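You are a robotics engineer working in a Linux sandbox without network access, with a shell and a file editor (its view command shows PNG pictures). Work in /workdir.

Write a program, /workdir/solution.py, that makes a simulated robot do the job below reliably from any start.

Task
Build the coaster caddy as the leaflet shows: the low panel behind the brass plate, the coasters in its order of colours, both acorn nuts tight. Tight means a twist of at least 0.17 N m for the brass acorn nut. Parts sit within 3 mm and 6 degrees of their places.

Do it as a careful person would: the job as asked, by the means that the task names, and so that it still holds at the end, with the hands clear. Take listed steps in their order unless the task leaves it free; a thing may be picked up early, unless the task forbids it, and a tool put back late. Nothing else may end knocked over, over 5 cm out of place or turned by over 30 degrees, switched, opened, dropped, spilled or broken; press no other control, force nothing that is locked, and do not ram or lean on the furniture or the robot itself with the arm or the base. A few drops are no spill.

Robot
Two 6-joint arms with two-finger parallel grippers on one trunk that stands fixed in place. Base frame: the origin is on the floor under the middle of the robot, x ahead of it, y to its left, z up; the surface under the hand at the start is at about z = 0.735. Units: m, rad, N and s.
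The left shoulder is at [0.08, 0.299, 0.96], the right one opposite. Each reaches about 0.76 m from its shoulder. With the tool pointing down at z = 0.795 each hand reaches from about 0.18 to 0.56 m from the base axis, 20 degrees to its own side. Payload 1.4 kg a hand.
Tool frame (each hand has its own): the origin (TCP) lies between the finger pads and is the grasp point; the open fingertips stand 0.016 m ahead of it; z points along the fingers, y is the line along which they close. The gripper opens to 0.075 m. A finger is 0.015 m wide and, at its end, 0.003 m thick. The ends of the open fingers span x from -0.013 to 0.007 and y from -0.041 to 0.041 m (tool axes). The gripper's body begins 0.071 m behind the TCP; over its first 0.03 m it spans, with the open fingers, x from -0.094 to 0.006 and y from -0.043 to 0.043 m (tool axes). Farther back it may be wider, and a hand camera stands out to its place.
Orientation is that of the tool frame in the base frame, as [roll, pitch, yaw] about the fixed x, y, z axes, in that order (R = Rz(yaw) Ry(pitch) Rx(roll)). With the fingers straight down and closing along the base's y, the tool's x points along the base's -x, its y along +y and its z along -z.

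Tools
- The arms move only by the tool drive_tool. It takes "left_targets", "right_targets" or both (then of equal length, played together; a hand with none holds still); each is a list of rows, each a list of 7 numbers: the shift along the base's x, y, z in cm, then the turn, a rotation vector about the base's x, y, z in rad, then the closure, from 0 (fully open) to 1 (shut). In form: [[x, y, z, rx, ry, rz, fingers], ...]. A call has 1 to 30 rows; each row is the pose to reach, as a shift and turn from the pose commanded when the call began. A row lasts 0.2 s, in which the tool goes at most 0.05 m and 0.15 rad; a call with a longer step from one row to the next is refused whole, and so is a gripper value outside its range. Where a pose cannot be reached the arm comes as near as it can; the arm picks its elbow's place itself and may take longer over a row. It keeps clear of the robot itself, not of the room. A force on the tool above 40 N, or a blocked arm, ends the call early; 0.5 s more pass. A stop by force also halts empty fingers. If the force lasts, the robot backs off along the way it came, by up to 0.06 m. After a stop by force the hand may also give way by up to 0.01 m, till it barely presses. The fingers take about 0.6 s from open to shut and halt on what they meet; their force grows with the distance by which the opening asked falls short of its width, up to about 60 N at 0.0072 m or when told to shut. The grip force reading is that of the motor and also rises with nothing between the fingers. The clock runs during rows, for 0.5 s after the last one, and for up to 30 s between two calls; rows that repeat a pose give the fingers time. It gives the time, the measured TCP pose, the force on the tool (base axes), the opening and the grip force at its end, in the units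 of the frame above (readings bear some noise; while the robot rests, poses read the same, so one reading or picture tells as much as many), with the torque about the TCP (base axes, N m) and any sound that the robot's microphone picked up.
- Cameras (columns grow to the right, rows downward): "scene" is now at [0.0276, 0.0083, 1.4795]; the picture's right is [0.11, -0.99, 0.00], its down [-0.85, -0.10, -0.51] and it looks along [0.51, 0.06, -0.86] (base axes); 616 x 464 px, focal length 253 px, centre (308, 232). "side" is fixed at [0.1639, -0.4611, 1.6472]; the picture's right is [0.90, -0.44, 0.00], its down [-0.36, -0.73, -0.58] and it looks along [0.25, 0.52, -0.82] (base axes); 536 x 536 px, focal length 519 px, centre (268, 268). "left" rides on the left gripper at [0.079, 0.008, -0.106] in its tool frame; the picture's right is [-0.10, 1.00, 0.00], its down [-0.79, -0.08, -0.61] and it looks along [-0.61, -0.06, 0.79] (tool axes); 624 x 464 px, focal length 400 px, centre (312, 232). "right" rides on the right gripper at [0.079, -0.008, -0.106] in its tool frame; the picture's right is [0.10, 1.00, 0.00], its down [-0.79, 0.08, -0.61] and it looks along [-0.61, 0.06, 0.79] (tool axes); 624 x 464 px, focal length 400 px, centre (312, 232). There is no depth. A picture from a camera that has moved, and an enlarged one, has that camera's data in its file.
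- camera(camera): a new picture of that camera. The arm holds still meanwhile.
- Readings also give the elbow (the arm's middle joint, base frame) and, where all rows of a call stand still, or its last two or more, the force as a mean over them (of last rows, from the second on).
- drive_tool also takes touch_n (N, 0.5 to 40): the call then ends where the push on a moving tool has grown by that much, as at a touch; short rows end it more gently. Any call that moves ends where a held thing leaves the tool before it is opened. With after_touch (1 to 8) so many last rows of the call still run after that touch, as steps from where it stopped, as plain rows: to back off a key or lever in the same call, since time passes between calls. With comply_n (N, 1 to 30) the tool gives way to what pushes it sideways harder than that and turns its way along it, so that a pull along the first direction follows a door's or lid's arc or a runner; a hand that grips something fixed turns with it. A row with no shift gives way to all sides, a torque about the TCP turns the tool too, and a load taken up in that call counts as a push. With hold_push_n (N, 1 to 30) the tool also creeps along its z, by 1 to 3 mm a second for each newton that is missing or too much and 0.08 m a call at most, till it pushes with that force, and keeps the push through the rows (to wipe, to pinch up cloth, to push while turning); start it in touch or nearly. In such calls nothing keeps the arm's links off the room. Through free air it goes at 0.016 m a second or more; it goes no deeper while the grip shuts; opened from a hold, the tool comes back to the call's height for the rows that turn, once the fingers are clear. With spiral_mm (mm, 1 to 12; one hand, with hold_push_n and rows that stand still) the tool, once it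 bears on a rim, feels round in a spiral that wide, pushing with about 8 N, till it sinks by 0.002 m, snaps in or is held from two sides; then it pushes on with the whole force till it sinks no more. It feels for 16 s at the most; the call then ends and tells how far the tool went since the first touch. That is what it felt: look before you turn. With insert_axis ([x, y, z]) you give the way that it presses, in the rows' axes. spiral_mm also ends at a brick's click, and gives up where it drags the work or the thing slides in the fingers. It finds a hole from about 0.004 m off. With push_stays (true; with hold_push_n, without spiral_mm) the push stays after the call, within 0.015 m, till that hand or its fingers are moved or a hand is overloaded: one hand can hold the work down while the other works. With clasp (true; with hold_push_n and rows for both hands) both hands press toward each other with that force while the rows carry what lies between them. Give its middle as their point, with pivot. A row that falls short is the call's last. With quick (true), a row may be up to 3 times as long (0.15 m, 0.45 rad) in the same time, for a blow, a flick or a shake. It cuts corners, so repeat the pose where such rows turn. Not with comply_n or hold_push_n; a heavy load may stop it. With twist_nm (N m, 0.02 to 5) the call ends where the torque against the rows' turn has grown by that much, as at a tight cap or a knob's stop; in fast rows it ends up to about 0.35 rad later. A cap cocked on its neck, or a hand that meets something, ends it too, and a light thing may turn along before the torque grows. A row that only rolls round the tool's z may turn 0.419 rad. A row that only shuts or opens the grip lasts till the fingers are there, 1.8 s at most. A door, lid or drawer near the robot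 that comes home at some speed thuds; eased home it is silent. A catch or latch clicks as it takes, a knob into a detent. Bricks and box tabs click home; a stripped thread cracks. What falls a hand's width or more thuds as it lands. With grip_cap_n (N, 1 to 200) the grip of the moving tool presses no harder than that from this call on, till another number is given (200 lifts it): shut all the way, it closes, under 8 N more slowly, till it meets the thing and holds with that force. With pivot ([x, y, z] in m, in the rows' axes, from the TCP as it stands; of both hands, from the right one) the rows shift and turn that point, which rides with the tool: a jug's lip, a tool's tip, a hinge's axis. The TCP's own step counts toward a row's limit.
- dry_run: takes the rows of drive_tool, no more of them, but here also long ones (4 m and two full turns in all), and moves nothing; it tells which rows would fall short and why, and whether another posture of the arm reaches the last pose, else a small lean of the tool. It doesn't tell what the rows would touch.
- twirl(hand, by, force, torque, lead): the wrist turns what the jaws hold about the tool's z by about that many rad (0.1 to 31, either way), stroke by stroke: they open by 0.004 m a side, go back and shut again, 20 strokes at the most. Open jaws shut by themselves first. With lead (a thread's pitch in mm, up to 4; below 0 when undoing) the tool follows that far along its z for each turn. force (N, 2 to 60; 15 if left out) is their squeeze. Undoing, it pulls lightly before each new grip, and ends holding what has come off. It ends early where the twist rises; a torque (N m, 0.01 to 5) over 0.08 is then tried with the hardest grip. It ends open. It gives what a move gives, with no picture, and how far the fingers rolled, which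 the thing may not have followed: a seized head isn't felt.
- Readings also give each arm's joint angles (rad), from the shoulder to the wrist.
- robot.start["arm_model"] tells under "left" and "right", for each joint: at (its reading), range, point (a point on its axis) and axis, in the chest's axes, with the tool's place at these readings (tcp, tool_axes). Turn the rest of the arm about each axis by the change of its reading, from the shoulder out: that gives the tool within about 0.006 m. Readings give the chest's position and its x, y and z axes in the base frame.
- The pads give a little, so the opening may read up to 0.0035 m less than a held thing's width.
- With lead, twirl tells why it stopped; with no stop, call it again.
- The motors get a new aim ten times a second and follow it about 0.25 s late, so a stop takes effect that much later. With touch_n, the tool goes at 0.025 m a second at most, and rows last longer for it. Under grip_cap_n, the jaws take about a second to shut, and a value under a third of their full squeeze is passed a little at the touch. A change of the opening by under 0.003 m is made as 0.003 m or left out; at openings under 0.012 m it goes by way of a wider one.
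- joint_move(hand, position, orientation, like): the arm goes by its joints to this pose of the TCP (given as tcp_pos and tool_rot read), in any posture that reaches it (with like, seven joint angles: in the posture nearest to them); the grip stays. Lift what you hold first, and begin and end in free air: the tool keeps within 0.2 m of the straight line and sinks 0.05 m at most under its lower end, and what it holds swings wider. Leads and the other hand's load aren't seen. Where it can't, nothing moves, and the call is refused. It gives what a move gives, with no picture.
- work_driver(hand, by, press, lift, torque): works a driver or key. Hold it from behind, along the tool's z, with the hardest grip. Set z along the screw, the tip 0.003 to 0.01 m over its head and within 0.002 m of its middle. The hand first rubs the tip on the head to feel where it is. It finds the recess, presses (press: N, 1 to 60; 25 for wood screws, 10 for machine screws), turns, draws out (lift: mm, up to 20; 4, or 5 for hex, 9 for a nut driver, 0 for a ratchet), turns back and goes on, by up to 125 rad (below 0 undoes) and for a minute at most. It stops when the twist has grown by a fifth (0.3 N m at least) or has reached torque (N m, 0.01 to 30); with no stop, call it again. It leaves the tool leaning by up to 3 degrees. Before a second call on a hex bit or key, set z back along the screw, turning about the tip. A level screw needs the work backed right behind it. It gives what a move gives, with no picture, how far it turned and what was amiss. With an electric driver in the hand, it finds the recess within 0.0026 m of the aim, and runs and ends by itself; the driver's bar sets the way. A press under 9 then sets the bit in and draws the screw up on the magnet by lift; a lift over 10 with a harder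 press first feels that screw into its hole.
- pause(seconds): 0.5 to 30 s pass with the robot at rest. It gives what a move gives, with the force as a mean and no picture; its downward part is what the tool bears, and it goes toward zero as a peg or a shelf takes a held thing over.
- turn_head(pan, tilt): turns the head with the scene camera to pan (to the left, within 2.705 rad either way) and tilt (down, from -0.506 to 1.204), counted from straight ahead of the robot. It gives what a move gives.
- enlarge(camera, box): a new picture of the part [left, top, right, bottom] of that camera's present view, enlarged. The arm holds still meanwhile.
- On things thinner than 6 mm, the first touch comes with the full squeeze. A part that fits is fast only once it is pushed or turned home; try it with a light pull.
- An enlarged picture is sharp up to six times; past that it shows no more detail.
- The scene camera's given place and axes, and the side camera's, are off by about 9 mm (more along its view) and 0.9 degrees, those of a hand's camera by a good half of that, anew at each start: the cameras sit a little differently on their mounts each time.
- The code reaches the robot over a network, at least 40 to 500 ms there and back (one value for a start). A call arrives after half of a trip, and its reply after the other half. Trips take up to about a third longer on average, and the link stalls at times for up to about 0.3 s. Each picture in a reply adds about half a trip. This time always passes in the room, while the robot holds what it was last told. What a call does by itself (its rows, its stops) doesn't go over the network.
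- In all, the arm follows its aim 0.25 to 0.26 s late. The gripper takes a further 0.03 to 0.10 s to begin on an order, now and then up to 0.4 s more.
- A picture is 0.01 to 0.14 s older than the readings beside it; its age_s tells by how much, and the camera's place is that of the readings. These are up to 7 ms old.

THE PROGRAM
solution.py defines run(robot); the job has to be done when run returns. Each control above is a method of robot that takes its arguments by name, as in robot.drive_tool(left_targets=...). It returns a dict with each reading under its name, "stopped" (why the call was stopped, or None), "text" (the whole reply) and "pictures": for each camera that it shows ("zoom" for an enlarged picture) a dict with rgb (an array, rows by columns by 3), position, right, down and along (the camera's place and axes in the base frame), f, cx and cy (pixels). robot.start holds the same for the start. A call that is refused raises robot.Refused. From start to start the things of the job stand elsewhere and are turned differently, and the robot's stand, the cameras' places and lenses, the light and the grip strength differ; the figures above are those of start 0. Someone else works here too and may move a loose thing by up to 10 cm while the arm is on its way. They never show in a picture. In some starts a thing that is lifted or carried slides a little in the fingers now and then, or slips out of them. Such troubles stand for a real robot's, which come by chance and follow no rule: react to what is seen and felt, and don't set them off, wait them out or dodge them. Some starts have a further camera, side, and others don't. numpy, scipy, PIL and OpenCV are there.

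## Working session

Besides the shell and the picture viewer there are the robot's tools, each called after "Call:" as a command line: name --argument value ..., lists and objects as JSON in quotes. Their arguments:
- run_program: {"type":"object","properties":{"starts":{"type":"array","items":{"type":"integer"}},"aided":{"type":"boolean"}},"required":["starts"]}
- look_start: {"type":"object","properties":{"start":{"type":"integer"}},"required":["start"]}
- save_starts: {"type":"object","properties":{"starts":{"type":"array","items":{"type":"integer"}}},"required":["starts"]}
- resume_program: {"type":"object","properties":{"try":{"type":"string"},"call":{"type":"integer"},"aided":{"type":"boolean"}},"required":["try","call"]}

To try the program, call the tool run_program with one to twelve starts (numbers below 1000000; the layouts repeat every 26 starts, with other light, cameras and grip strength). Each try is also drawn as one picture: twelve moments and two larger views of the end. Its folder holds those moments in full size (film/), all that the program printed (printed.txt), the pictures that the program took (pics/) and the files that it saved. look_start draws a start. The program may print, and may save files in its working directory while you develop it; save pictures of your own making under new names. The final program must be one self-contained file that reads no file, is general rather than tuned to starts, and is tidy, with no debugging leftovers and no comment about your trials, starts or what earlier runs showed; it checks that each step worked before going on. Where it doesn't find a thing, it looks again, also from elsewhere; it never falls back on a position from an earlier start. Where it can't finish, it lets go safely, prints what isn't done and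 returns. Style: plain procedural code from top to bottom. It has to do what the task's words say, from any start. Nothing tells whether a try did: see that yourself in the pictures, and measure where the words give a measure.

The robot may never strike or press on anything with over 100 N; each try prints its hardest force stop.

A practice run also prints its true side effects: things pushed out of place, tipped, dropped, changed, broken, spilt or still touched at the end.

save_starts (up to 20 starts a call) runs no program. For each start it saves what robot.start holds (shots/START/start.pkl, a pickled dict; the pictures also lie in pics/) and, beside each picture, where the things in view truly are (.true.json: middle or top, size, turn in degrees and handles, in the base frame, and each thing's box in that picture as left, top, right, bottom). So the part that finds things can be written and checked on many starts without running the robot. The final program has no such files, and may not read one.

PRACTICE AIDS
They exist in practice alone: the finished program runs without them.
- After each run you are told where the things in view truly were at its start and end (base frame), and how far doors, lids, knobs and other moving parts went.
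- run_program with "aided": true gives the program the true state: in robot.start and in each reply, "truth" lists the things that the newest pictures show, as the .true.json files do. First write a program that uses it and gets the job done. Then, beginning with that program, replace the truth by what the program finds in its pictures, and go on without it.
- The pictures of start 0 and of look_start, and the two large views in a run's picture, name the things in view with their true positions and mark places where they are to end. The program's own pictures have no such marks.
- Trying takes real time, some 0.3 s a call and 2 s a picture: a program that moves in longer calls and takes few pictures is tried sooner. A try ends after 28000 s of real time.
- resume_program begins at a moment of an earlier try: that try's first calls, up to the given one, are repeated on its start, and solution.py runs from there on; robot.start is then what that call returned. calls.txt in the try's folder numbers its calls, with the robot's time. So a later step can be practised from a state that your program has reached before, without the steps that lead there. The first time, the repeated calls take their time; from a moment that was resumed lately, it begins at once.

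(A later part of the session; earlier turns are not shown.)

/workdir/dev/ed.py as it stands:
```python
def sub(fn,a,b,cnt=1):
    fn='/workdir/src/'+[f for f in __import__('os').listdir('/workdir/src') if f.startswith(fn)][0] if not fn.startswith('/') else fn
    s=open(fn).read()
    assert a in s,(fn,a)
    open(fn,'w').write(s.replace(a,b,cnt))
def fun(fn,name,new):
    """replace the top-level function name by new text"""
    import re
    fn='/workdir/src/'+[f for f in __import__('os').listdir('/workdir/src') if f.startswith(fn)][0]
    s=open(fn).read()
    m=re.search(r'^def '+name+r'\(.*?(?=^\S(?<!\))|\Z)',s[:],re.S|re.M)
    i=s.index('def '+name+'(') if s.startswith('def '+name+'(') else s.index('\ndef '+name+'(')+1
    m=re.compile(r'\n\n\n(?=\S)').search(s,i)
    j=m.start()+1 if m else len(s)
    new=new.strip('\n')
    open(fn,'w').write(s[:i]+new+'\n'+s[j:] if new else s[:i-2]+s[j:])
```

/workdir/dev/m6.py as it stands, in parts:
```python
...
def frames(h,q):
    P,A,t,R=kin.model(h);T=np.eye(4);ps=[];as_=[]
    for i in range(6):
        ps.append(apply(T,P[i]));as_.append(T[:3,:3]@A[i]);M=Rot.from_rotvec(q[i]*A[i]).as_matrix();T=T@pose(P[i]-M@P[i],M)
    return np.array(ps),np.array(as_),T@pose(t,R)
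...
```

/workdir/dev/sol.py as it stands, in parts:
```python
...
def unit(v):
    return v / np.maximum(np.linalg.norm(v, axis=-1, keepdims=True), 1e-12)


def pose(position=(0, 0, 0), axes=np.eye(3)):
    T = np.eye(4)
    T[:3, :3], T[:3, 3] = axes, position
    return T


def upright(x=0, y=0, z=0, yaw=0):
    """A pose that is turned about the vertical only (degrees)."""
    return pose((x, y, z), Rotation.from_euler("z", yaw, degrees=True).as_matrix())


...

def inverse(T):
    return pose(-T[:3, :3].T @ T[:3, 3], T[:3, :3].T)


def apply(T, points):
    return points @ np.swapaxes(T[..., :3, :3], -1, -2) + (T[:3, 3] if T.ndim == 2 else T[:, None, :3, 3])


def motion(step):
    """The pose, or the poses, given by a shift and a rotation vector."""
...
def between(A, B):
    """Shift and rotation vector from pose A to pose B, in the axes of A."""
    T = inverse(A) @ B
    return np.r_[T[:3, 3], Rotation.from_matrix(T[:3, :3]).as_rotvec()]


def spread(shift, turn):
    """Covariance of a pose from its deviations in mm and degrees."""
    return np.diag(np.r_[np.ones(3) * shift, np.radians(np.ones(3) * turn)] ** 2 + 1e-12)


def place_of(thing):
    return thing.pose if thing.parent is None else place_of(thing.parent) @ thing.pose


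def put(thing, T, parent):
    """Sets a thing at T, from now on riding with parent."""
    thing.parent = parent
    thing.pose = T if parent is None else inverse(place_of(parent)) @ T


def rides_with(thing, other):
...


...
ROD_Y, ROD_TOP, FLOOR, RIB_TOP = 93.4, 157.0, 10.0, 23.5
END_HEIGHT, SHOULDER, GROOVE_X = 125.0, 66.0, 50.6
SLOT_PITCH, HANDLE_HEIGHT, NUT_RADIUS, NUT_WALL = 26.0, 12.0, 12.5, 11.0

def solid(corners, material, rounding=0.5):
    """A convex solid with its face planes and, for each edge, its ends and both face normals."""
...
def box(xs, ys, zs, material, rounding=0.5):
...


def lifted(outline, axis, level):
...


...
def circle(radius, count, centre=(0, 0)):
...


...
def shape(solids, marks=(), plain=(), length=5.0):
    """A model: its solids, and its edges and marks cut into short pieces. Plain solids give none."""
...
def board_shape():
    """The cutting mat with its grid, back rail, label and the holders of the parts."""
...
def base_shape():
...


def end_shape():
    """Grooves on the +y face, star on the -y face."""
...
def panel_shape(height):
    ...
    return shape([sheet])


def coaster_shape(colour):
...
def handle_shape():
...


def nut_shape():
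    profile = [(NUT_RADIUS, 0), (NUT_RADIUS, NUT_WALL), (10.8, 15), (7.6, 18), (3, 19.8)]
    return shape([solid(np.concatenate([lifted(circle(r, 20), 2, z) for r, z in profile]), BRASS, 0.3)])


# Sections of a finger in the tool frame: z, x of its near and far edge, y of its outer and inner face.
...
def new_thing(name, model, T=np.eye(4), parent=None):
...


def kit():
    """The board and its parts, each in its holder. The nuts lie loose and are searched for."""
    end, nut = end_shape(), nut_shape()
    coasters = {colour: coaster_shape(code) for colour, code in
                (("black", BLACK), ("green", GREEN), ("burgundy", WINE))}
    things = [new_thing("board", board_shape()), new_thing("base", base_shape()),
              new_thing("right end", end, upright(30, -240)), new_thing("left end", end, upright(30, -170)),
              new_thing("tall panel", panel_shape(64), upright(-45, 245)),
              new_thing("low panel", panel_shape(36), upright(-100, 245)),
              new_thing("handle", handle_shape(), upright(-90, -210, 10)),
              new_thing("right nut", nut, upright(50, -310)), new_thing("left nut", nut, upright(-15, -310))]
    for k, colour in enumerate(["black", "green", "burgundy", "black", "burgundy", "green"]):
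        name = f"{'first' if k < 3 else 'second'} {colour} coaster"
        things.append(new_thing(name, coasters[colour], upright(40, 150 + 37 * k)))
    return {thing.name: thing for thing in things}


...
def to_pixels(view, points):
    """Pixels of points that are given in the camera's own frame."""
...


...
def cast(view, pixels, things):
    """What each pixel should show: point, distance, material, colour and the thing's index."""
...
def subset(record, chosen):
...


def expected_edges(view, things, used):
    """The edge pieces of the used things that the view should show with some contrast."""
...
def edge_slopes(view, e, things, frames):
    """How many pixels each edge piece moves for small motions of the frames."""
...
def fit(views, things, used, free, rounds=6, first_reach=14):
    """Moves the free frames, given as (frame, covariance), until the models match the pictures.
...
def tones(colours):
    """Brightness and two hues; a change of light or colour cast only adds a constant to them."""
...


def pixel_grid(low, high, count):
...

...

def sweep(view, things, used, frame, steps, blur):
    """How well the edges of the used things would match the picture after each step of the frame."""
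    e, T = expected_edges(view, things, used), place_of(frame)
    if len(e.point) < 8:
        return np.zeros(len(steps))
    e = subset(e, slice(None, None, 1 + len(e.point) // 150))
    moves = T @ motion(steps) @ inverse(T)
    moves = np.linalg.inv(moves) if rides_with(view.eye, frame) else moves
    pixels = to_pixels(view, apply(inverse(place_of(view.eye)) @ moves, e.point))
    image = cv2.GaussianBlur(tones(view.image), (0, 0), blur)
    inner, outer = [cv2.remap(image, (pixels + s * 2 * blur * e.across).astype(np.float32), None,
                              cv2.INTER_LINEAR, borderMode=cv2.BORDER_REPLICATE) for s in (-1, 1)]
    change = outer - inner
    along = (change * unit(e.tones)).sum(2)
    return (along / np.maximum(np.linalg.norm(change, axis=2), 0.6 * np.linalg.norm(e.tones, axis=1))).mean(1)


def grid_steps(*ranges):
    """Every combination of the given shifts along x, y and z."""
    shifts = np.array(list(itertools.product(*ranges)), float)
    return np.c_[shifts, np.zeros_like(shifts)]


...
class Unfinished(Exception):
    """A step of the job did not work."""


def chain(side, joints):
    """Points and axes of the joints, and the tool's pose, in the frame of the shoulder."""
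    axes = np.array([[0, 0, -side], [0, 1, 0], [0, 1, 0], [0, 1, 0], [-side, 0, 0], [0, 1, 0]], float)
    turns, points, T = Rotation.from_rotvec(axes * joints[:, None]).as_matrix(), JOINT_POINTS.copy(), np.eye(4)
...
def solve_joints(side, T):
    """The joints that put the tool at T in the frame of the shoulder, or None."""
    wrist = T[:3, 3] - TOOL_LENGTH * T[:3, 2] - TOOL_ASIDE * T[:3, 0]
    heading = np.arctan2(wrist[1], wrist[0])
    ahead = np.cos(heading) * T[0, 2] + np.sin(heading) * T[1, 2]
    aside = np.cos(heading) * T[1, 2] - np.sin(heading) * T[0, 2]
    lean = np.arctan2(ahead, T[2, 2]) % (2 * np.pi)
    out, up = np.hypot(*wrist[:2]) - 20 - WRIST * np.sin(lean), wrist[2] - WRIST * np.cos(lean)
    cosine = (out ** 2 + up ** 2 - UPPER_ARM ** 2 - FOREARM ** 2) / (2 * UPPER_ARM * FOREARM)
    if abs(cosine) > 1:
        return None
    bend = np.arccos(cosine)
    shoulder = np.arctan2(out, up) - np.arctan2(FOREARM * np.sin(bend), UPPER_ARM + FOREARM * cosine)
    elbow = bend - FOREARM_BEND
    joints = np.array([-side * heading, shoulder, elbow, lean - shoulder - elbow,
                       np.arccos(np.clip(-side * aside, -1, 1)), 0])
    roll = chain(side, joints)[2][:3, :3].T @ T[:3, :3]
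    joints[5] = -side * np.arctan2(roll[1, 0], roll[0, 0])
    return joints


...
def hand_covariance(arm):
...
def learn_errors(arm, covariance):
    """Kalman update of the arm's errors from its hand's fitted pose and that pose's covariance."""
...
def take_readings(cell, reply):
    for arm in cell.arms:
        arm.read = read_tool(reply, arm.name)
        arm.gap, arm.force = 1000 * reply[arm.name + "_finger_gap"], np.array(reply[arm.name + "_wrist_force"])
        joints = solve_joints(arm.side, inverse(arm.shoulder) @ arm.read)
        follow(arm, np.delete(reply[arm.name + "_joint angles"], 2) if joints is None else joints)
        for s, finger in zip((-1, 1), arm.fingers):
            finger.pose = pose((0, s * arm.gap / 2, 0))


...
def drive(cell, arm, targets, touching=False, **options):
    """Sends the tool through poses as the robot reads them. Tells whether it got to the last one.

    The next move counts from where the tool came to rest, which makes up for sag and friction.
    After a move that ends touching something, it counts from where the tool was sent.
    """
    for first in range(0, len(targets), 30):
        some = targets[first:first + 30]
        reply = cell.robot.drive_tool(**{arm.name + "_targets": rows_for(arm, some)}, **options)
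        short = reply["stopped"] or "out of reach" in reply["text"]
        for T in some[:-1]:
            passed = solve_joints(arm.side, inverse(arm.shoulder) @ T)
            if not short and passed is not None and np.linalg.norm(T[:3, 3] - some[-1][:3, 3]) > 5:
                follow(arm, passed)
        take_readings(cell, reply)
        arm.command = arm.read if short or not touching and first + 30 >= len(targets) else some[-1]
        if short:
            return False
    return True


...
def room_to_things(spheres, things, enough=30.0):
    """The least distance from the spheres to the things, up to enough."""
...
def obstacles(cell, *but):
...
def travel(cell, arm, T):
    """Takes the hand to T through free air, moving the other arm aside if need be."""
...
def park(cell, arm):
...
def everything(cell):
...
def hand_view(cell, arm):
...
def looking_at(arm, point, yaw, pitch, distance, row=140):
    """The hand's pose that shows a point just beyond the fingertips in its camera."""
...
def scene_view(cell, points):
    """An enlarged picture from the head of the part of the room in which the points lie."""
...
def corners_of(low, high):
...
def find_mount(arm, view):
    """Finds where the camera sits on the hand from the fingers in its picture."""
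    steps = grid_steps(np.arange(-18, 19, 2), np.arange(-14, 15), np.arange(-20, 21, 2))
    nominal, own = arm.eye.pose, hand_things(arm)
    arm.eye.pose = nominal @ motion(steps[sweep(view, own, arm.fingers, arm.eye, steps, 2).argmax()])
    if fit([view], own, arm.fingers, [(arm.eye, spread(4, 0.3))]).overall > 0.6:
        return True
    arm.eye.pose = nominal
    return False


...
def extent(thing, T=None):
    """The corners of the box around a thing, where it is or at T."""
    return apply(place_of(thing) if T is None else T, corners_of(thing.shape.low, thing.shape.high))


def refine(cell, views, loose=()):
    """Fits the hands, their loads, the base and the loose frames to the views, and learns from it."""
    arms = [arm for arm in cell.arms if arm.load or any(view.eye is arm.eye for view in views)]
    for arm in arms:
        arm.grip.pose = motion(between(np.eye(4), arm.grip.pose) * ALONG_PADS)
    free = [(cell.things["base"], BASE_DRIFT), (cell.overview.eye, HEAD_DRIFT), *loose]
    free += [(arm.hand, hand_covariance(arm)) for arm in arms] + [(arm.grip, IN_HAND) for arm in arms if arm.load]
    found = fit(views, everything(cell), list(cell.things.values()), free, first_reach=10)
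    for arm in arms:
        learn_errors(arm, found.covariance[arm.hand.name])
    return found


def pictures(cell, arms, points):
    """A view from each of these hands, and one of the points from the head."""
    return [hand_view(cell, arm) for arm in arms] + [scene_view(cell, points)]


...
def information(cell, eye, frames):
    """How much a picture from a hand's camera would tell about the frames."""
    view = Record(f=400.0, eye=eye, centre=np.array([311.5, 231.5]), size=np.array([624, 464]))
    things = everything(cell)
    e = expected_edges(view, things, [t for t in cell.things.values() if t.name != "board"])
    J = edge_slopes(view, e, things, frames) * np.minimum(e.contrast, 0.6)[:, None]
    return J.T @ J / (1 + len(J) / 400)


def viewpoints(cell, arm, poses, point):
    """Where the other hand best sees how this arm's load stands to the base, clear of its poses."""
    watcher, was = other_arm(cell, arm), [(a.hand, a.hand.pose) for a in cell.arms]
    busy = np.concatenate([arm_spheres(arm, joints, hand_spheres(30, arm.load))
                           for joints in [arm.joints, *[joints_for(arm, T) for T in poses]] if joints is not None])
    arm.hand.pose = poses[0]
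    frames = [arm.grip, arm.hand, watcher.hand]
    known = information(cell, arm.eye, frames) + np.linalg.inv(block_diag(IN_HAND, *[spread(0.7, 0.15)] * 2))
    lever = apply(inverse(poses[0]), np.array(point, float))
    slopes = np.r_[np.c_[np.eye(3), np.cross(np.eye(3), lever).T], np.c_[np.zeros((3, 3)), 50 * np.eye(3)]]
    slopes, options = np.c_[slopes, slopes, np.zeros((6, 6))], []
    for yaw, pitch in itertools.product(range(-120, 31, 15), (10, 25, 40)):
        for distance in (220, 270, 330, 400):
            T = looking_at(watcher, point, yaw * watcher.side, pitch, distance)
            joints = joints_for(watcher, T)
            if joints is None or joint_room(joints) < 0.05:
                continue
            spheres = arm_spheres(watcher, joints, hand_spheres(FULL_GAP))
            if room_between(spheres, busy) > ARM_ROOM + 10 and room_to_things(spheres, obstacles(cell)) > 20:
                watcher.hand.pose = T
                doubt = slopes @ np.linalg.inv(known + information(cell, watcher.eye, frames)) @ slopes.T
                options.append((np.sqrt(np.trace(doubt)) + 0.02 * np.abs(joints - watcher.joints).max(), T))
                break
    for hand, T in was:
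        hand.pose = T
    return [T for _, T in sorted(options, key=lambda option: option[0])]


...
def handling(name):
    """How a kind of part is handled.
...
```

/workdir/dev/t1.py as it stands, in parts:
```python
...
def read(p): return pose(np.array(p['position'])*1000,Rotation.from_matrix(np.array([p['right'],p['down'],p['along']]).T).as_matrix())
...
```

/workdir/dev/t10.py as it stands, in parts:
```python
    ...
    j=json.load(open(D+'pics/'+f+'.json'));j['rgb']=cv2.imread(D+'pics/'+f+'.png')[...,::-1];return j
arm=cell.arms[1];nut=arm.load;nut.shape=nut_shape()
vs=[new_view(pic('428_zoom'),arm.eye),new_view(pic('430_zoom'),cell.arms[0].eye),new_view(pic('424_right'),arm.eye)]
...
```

```bash
cd /workdir/dev; cp -r ../src ../old/src_a; python3 - <<'E'
from ed import *
sub('p1',"SLOT_PITCH, HANDLE_HEIGHT, NUT_RADIUS, NUT_WALL = 26.0, 12.0, 12.5, 11.0","SLOT_PITCH, HANDLE_HEIGHT = 26.0, 12.0\nNUT_SEAT, THREAD_LENGTH, THREAD_PITCH = FLOOR + END_HEIGHT + HANDLE_HEIGHT, 6.0, 1.0")
fun('p1','nut_shape','''
def nut_shape():
    profile = [(11.8, 0), (12.35, 0.6), (12.35, 10.6), (11.6, 11.9), (10.4, 14.9), (7.9, 17.4), (4.8, 19), (2, 19.7)]
    return shape([solid(np.concatenate([lifted(circle(r, 24), 2, z) for r, z in profile]), BRASS, 0)])
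''')
fun('p1','kit','''
def kit():
    """The board and the parts that it has holders for."""
    end = end_shape()
    things = [new_thing("board", board_shape()), new_thing("base", base_shape()),
              new_thing("right end", end, upright(30, -240)), new_thing("left end", end, upright(30, -170)),
              new_thing("tall panel", panel_shape(64), upright(-45, 245)),
              new_thing("low panel", panel_shape(36), upright(-100, 245)),
              new_thing("handle", handle_shape(), upright(-90, -210, 10))]
    things += [new_thing(f"coaster {k}", coaster_shape(BLACK), upright(40, 150 + 37 * k)) for k in range(6)]
    return {thing.name: thing for thing in things}
''')
sub('p1','''def inverse(T):''','''def heading(T):
    """The yaw of an upright thing or of a leaning tool, in degrees."""
    return np.degrees(np.arctan2(-T[0, 1], T[1, 1]))


def inverse(T):''')
sub('p3','''    heading = np.arctan2(wrist[1], wrist[0])
    ahead = np.cos(heading) * T[0, 2] + np.sin(heading) * T[1, 2]
    aside = np.cos(heading) * T[1, 2] - np.sin(heading) * T[0, 2]''','''    bearing = np.arctan2(wrist[1], wrist[0])
    ahead = np.cos(bearing) * T[0, 2] + np.sin(bearing) * T[1, 2]
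    aside = np.cos(bearing) * T[1, 2] - np.sin(bearing) * T[0, 2]''')
sub('p3','-side * heading,','-side * bearing,')
fun('p2','sweep','''
def sweep(view, things, used, frame, steps, blur):
    """How well the edges of the used things would match the picture after each step of the frame."""
    e, T = expected_edges(view, things, used), place_of(frame)
    if len(e.point) < 8:
        return np.zeros(len(steps))
    e, scores = subset(e, slice(None, None, 1 + len(e.point) // 150)), []
    image = cv2.GaussianBlur(tones(view.image), (0, 0), blur)
    for some in np.array_split(steps, 1 + len(steps) // 5000):
        moves = T @ motion(some) @ inverse(T)
        moves = np.linalg.inv(moves) if rides_with(view.eye, frame) else moves
        pixels = to_pixels(view, apply(inverse(place_of(view.eye)) @ moves, e.point))
        inner, outer = [cv2.remap(image, (pixels + s * 2 * blur * e.across).astype(np.float32), None,
                                  cv2.INTER_LINEAR, borderMode=cv2.BORDER_REPLICATE) for s in (-1, 1)]
        change = outer - inner
        size = np.maximum(np.linalg.norm(change, axis=2), 0.6 * np.linalg.norm(e.tones, axis=1))
        scores.append(((change * unit(e.tones)).sum(2) / size).sum(1) / (len(e.point) + 20))
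    return np.concatenate(scores)
''')
fun('p2','grid_steps','''
def span(limit, step):
    return step * np.arange(-(limit // step), limit // step + 1)


def grid_steps(x=(0,), y=(0,), z=(0,), roll=(0,), pitch=(0,), yaw=(0,)):
    """Every combination of the given shifts and turns (degrees)."""
    return np.array(list(itertools.product(x, y, z, roll, pitch, yaw))) * np.repeat([1, np.pi / 180], 3)
''')
sub('p4',"grid_steps(np.arange(-18, 19, 2), np.arange(-14, 15), np.arange(-20, 21, 2))","grid_steps(span(18, 2), span(14, 1), span(20, 2))")
sub('p3','''    """A step of the job did not work."""
''','''    """A step of the job did not work."""


class Slipped(Exception):
    """A load has left the fingers."""
''')
sub('p3','''        arm.gap, arm.force = 1000 * reply[arm.name + "_finger_gap"], np.array(reply[arm.name + "_wrist_force"])''','''        arm.gap, arm.twist = 1000 * reply[arm.name + "_finger_gap"], reply[arm.name + "_ft_torque"][2]''')
sub('p3','''        if short:
            return False
''','''        if short and arm.load:
            take_readings(cell, cell.robot.pause(seconds=1))
        if any(holder.load and holder.gap < 2 for holder in cell.arms):
            raise Slipped
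        if short:
            return False
''')
E
cat > ../src/p5_looking.py <<'E'


# ---------------------------------------------------------------- measuring with all cameras

IN_PLACE = spread((0.6, 0.6, 0.3), (0.4, 0.4, 0.6))
IN_HAND = spread((2, 0.15, 2), (0.15, 2, 0.15))
HELD_STILL = spread((0.4, 0.15, 0.4), (0.15, 0.5, 0.15))
ALONG_PADS = np.array([1, 0, 1, 0, 1, 0])
BASE_DRIFT = spread((0.7, 0.7, 0.01), (0.01, 0.01, 0.4))
HEAD_DRIFT = spread(0.3, 0.03)
SEEN, RECOGNISED = 0.35, 0.5  # the share of a thing's edges that confirms it, and that tells it from others


def raised(T, height):
    return pose((0, 0, height)) @ T


def extent(thing, T=None):
    """The corners of the box around a thing, where it is or at T."""
    return apply(place_of(thing) if T is None else T, corners_of(thing.shape.low, thing.shape.high))


def riders(cell, frame):
    return [t for t in cell.things.values() if rides_with(t, frame)]


def refine(cell, views, loose=(), hold=IN_HAND):
    """Fits the hands, their loads, the base and the loose frames to the views, and learns from it."""
    arms = [arm for arm in cell.arms if arm.load or any(view.eye is arm.eye for view in views)]
    for arm in arms:
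        arm.grip.pose = motion(between(np.eye(4), arm.grip.pose) * ALONG_PADS)
    free = [(cell.things["base"], BASE_DRIFT), (cell.overview.eye, HEAD_DRIFT), *loose]
    free += [(arm.hand, hand_covariance(arm)) for arm in arms] + [(arm.grip, hold) for arm in arms if arm.load]
    found = fit(views, everything(cell), list(cell.things.values()), free, first_reach=10)
    for arm in arms:
        learn_errors(arm, found.covariance[arm.hand.name])
    return found


def snap(cell, views, frame, steps):
    """Moves a frame by the best of the steps if what rides with it clearly matches the views better there."""
    scores = sum(sweep(view, everything(cell), riders(cell, frame), frame, steps, 2) for view in views)
    small = np.linalg.norm(steps * np.repeat([1, 50], 3), axis=1) < 3
    better = scores.max() > 1.15 * scores[small].max() + 0.05
    if better:
        frame.pose = frame.pose @ motion(steps[scores.argmax()])
    return better


def pictures(cell, arms, points):
    """A view from each of these hands, and one of the points from the head."""
    return [hand_view(cell, arm) for arm in arms] + [scene_view(cell, points)]


def is_seen(found, things, share=SEEN):
    count = sum(found.count[t.name] for t in things)
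    return count >= 12 and sum(found.count[t.name] * found.share[t.name] for t in things) > share * count


def information(cell, eye, frames):
    """How much a picture from a hand's camera would tell about the frames."""
    view = Record(f=400.0, eye=eye, centre=np.array([311.5, 231.5]), size=np.array([624, 464]))
    things = everything(cell)
    e = expected_edges(view, things, [t for t in cell.things.values() if t.name != "board"])
    J = edge_slopes(view, e, things, frames) * np.minimum(e.contrast, 0.6)[:, None]
    return J.T @ J / (1 + len(J) / 400)


E
python3 - <<'E'
s=open('/workdir/old/src_a/p5_looking.py').read()
t=s[s.index('def viewpoints'):]
t+='''

# ---------------------------------------------------------------- searching

def leeway(thing):
    """The steps by which a standing thing may be off its supposed place, and its doubt after the best one."""
    thin = thing.shape.high - thing.shape.low < 10
    turns = [span(9 * thin[1], 3), span(9 * thin[0], 3), span(0 if "nut" in thing.name else 6, 3)]
    doubt = spread((2, 2, 0.1), (0.2 + thin[1], 0.2 + thin[0], 2))
    return grid_steps(span(12, 2), span(12, 2), [0], *turns), doubt


def look_at(cell, arms, thing):
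    """Measures a thing that stands free. Tells whether it is still there."""
    views, was, (steps, doubt) = pictures(cell, arms, extent(thing)), thing.pose, leeway(thing)
    share = RECOGNISED if snap(cell, views, thing, steps) else SEEN
    if is_seen(refine(cell, views, [(thing, doubt)]), [thing], share):
        return True
    thing.pose = was
    return False


def outlooks(cell, point):
    """Views of the mat around a point: from the head, then from each hand in turn."""
    for arm in cell.arms:
        park(cell, arm)
    yield scene_view(cell, corners_of(point - (130, 130, 0), point + (130, 130, 130)))
    for y in (-200, 200):
        yield scene_view(cell, corners_of((-190, y - 200, 0), (190, y + 200, 50)))
    for arm in sorted(cell.arms, key=lambda arm: -arm.side * point[1]):
        for yaw in (-25, 25, -75):
            if travel(cell, arm, looking_at(arm, point + (0, 0, 30), yaw * arm.side, 25, 350)):
                yield hand_view(cell, arm)
        park(cell, arm)


def recognise(cell, thing, view, steps, doubt):
    """Tells whether the view shows a thing about where it has been put, and fits it there."""
    snap(cell, [view], thing, steps)
    own = riders(cell, thing)
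    found = fit([view], everything(cell), own, [(thing, doubt)])
    core = apply(place_of(thing), (thing.shape.middle + thing.shape.middle.mean(0)) / 2)
    return (is_seen(found, own, RECOGNISED)
            and room_to_things(np.c_[core, np.zeros(len(core))], obstacles(cell, *own)) > -1)


def likely_places(cell, thing, view):
    """The poses on the mat at which a standing thing would best match the view."""
    own, T = riders(cell, thing), place_of(thing)
    mat = new_thing("mat", shape([], plain=[box((-900, 900), (-900, 900), (-9, 0), MAT)]))
    seen = cast(view, pixel_grid(np.zeros(2), view.size, 400), [mat]).point[:, :2].clip((-175, -370), (175, 370))
    centre, reach = (seen.max(0) + seen.min(0)) / 2, np.ptp(seen, axis=0) / 2
    middle = cast(view, view.size[None] * (0.5, 0.35), [mat]).point[0, :2].clip((-175, -370), (175, 370))
    put(thing, upright(*middle, 0, heading(T)), None)
    steps = grid_steps(span(reach[0], 3), span(reach[1], 3), yaw=span(0 if "nut" in thing.name else 42, 6))
    steps[:, :3] = (steps[:, :3] + (*(centre - middle), 0)) @ thing.pose[:3, :3]
    scores, places = sweep(view, [*own, mat], own, thing, steps, 2.5), []
    while len(places) < 8 and scores.max() > 0.15:
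        best = steps[scores.argmax()]
        places.append(thing.pose @ motion(best))
        scores[np.linalg.norm(steps[:, :2] - best[:2], axis=1) < 15] = 0
    return places


def look_for(cell, thing, view, seats=()):
    """Tells whether a view shows a thing: on or over one of the seats, where it was, or anywhere on the mat."""
    was, parent = place_of(thing), thing.parent
    for seat in seats:
        put(thing, seat, cell.things["base"])
        way = handling(thing.name)
        if recognise(cell, thing, view, grid_steps(z=np.arange(0, way.mouth, 2)), 2 * way.play):
            return True
    put(thing, was, parent)
    for T in ([] if parent else [was]) + likely_places(cell, thing, view):
        put(thing, T, None)
        if recognise(cell, thing, view, *leeway(thing)):
            return True
    put(thing, was, parent)
    return False


def find(cell, thing, seats=()):
    """Looks for a thing from one place after another."""
    for view in outlooks(cell, place_of(thing)[:3, 3] * (1, 1, 0)):
        refine(cell, [view])
        if look_for(cell, thing, view, seats):
            return
    raise Unfinished(f"the {thing.name} is nowhere to be seen standing on the board")


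def name_coasters(cell):
    """Tells the coasters in the rack apart: the two reddest are burgundy, the two greenest green."""
    coasters = [cell.things.pop(f"coaster {k}") for k in range(6)]
    view = scene_view(cell, np.concatenate([extent(coaster) for coaster in coasters]))
    pixels = pixel_grid(np.zeros(2), view.size - 1, 30000)
    owner = cast(view, pixels, coasters + everything(cell)).owner
    redness = tones(view.image)[pixels[:, 1].astype(int), pixels[:, 0].astype(int), 1]
    if min((owner == k).sum() for k in range(6)) < 20:
        raise Unfinished("the coasters' colours cannot be seen")
    ranks = np.argsort([np.median(redness[owner == k]) for k in range(6)]).reshape(3, 2)
    for pair, colour, code in zip(ranks, ("green", "black", "burgundy"), (GREEN, BLACK, WINE)):
        for which, k in zip(("first", "second"), sorted(pair)):
            name = f"{which} {colour} coaster"
            cell.things[name] = new_thing(name, coaster_shape(code), coasters[k].pose)


def find_nuts(cell):
    for name in ("right nut", "left nut"):
        cell.things[name] = new_thing(name, nut_shape(), upright(z=-100))
        find(cell, cell.things[name])
'''
open('/workdir/src/p5_looking.py','a').write(t)
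E
```

```text
(no output)
```

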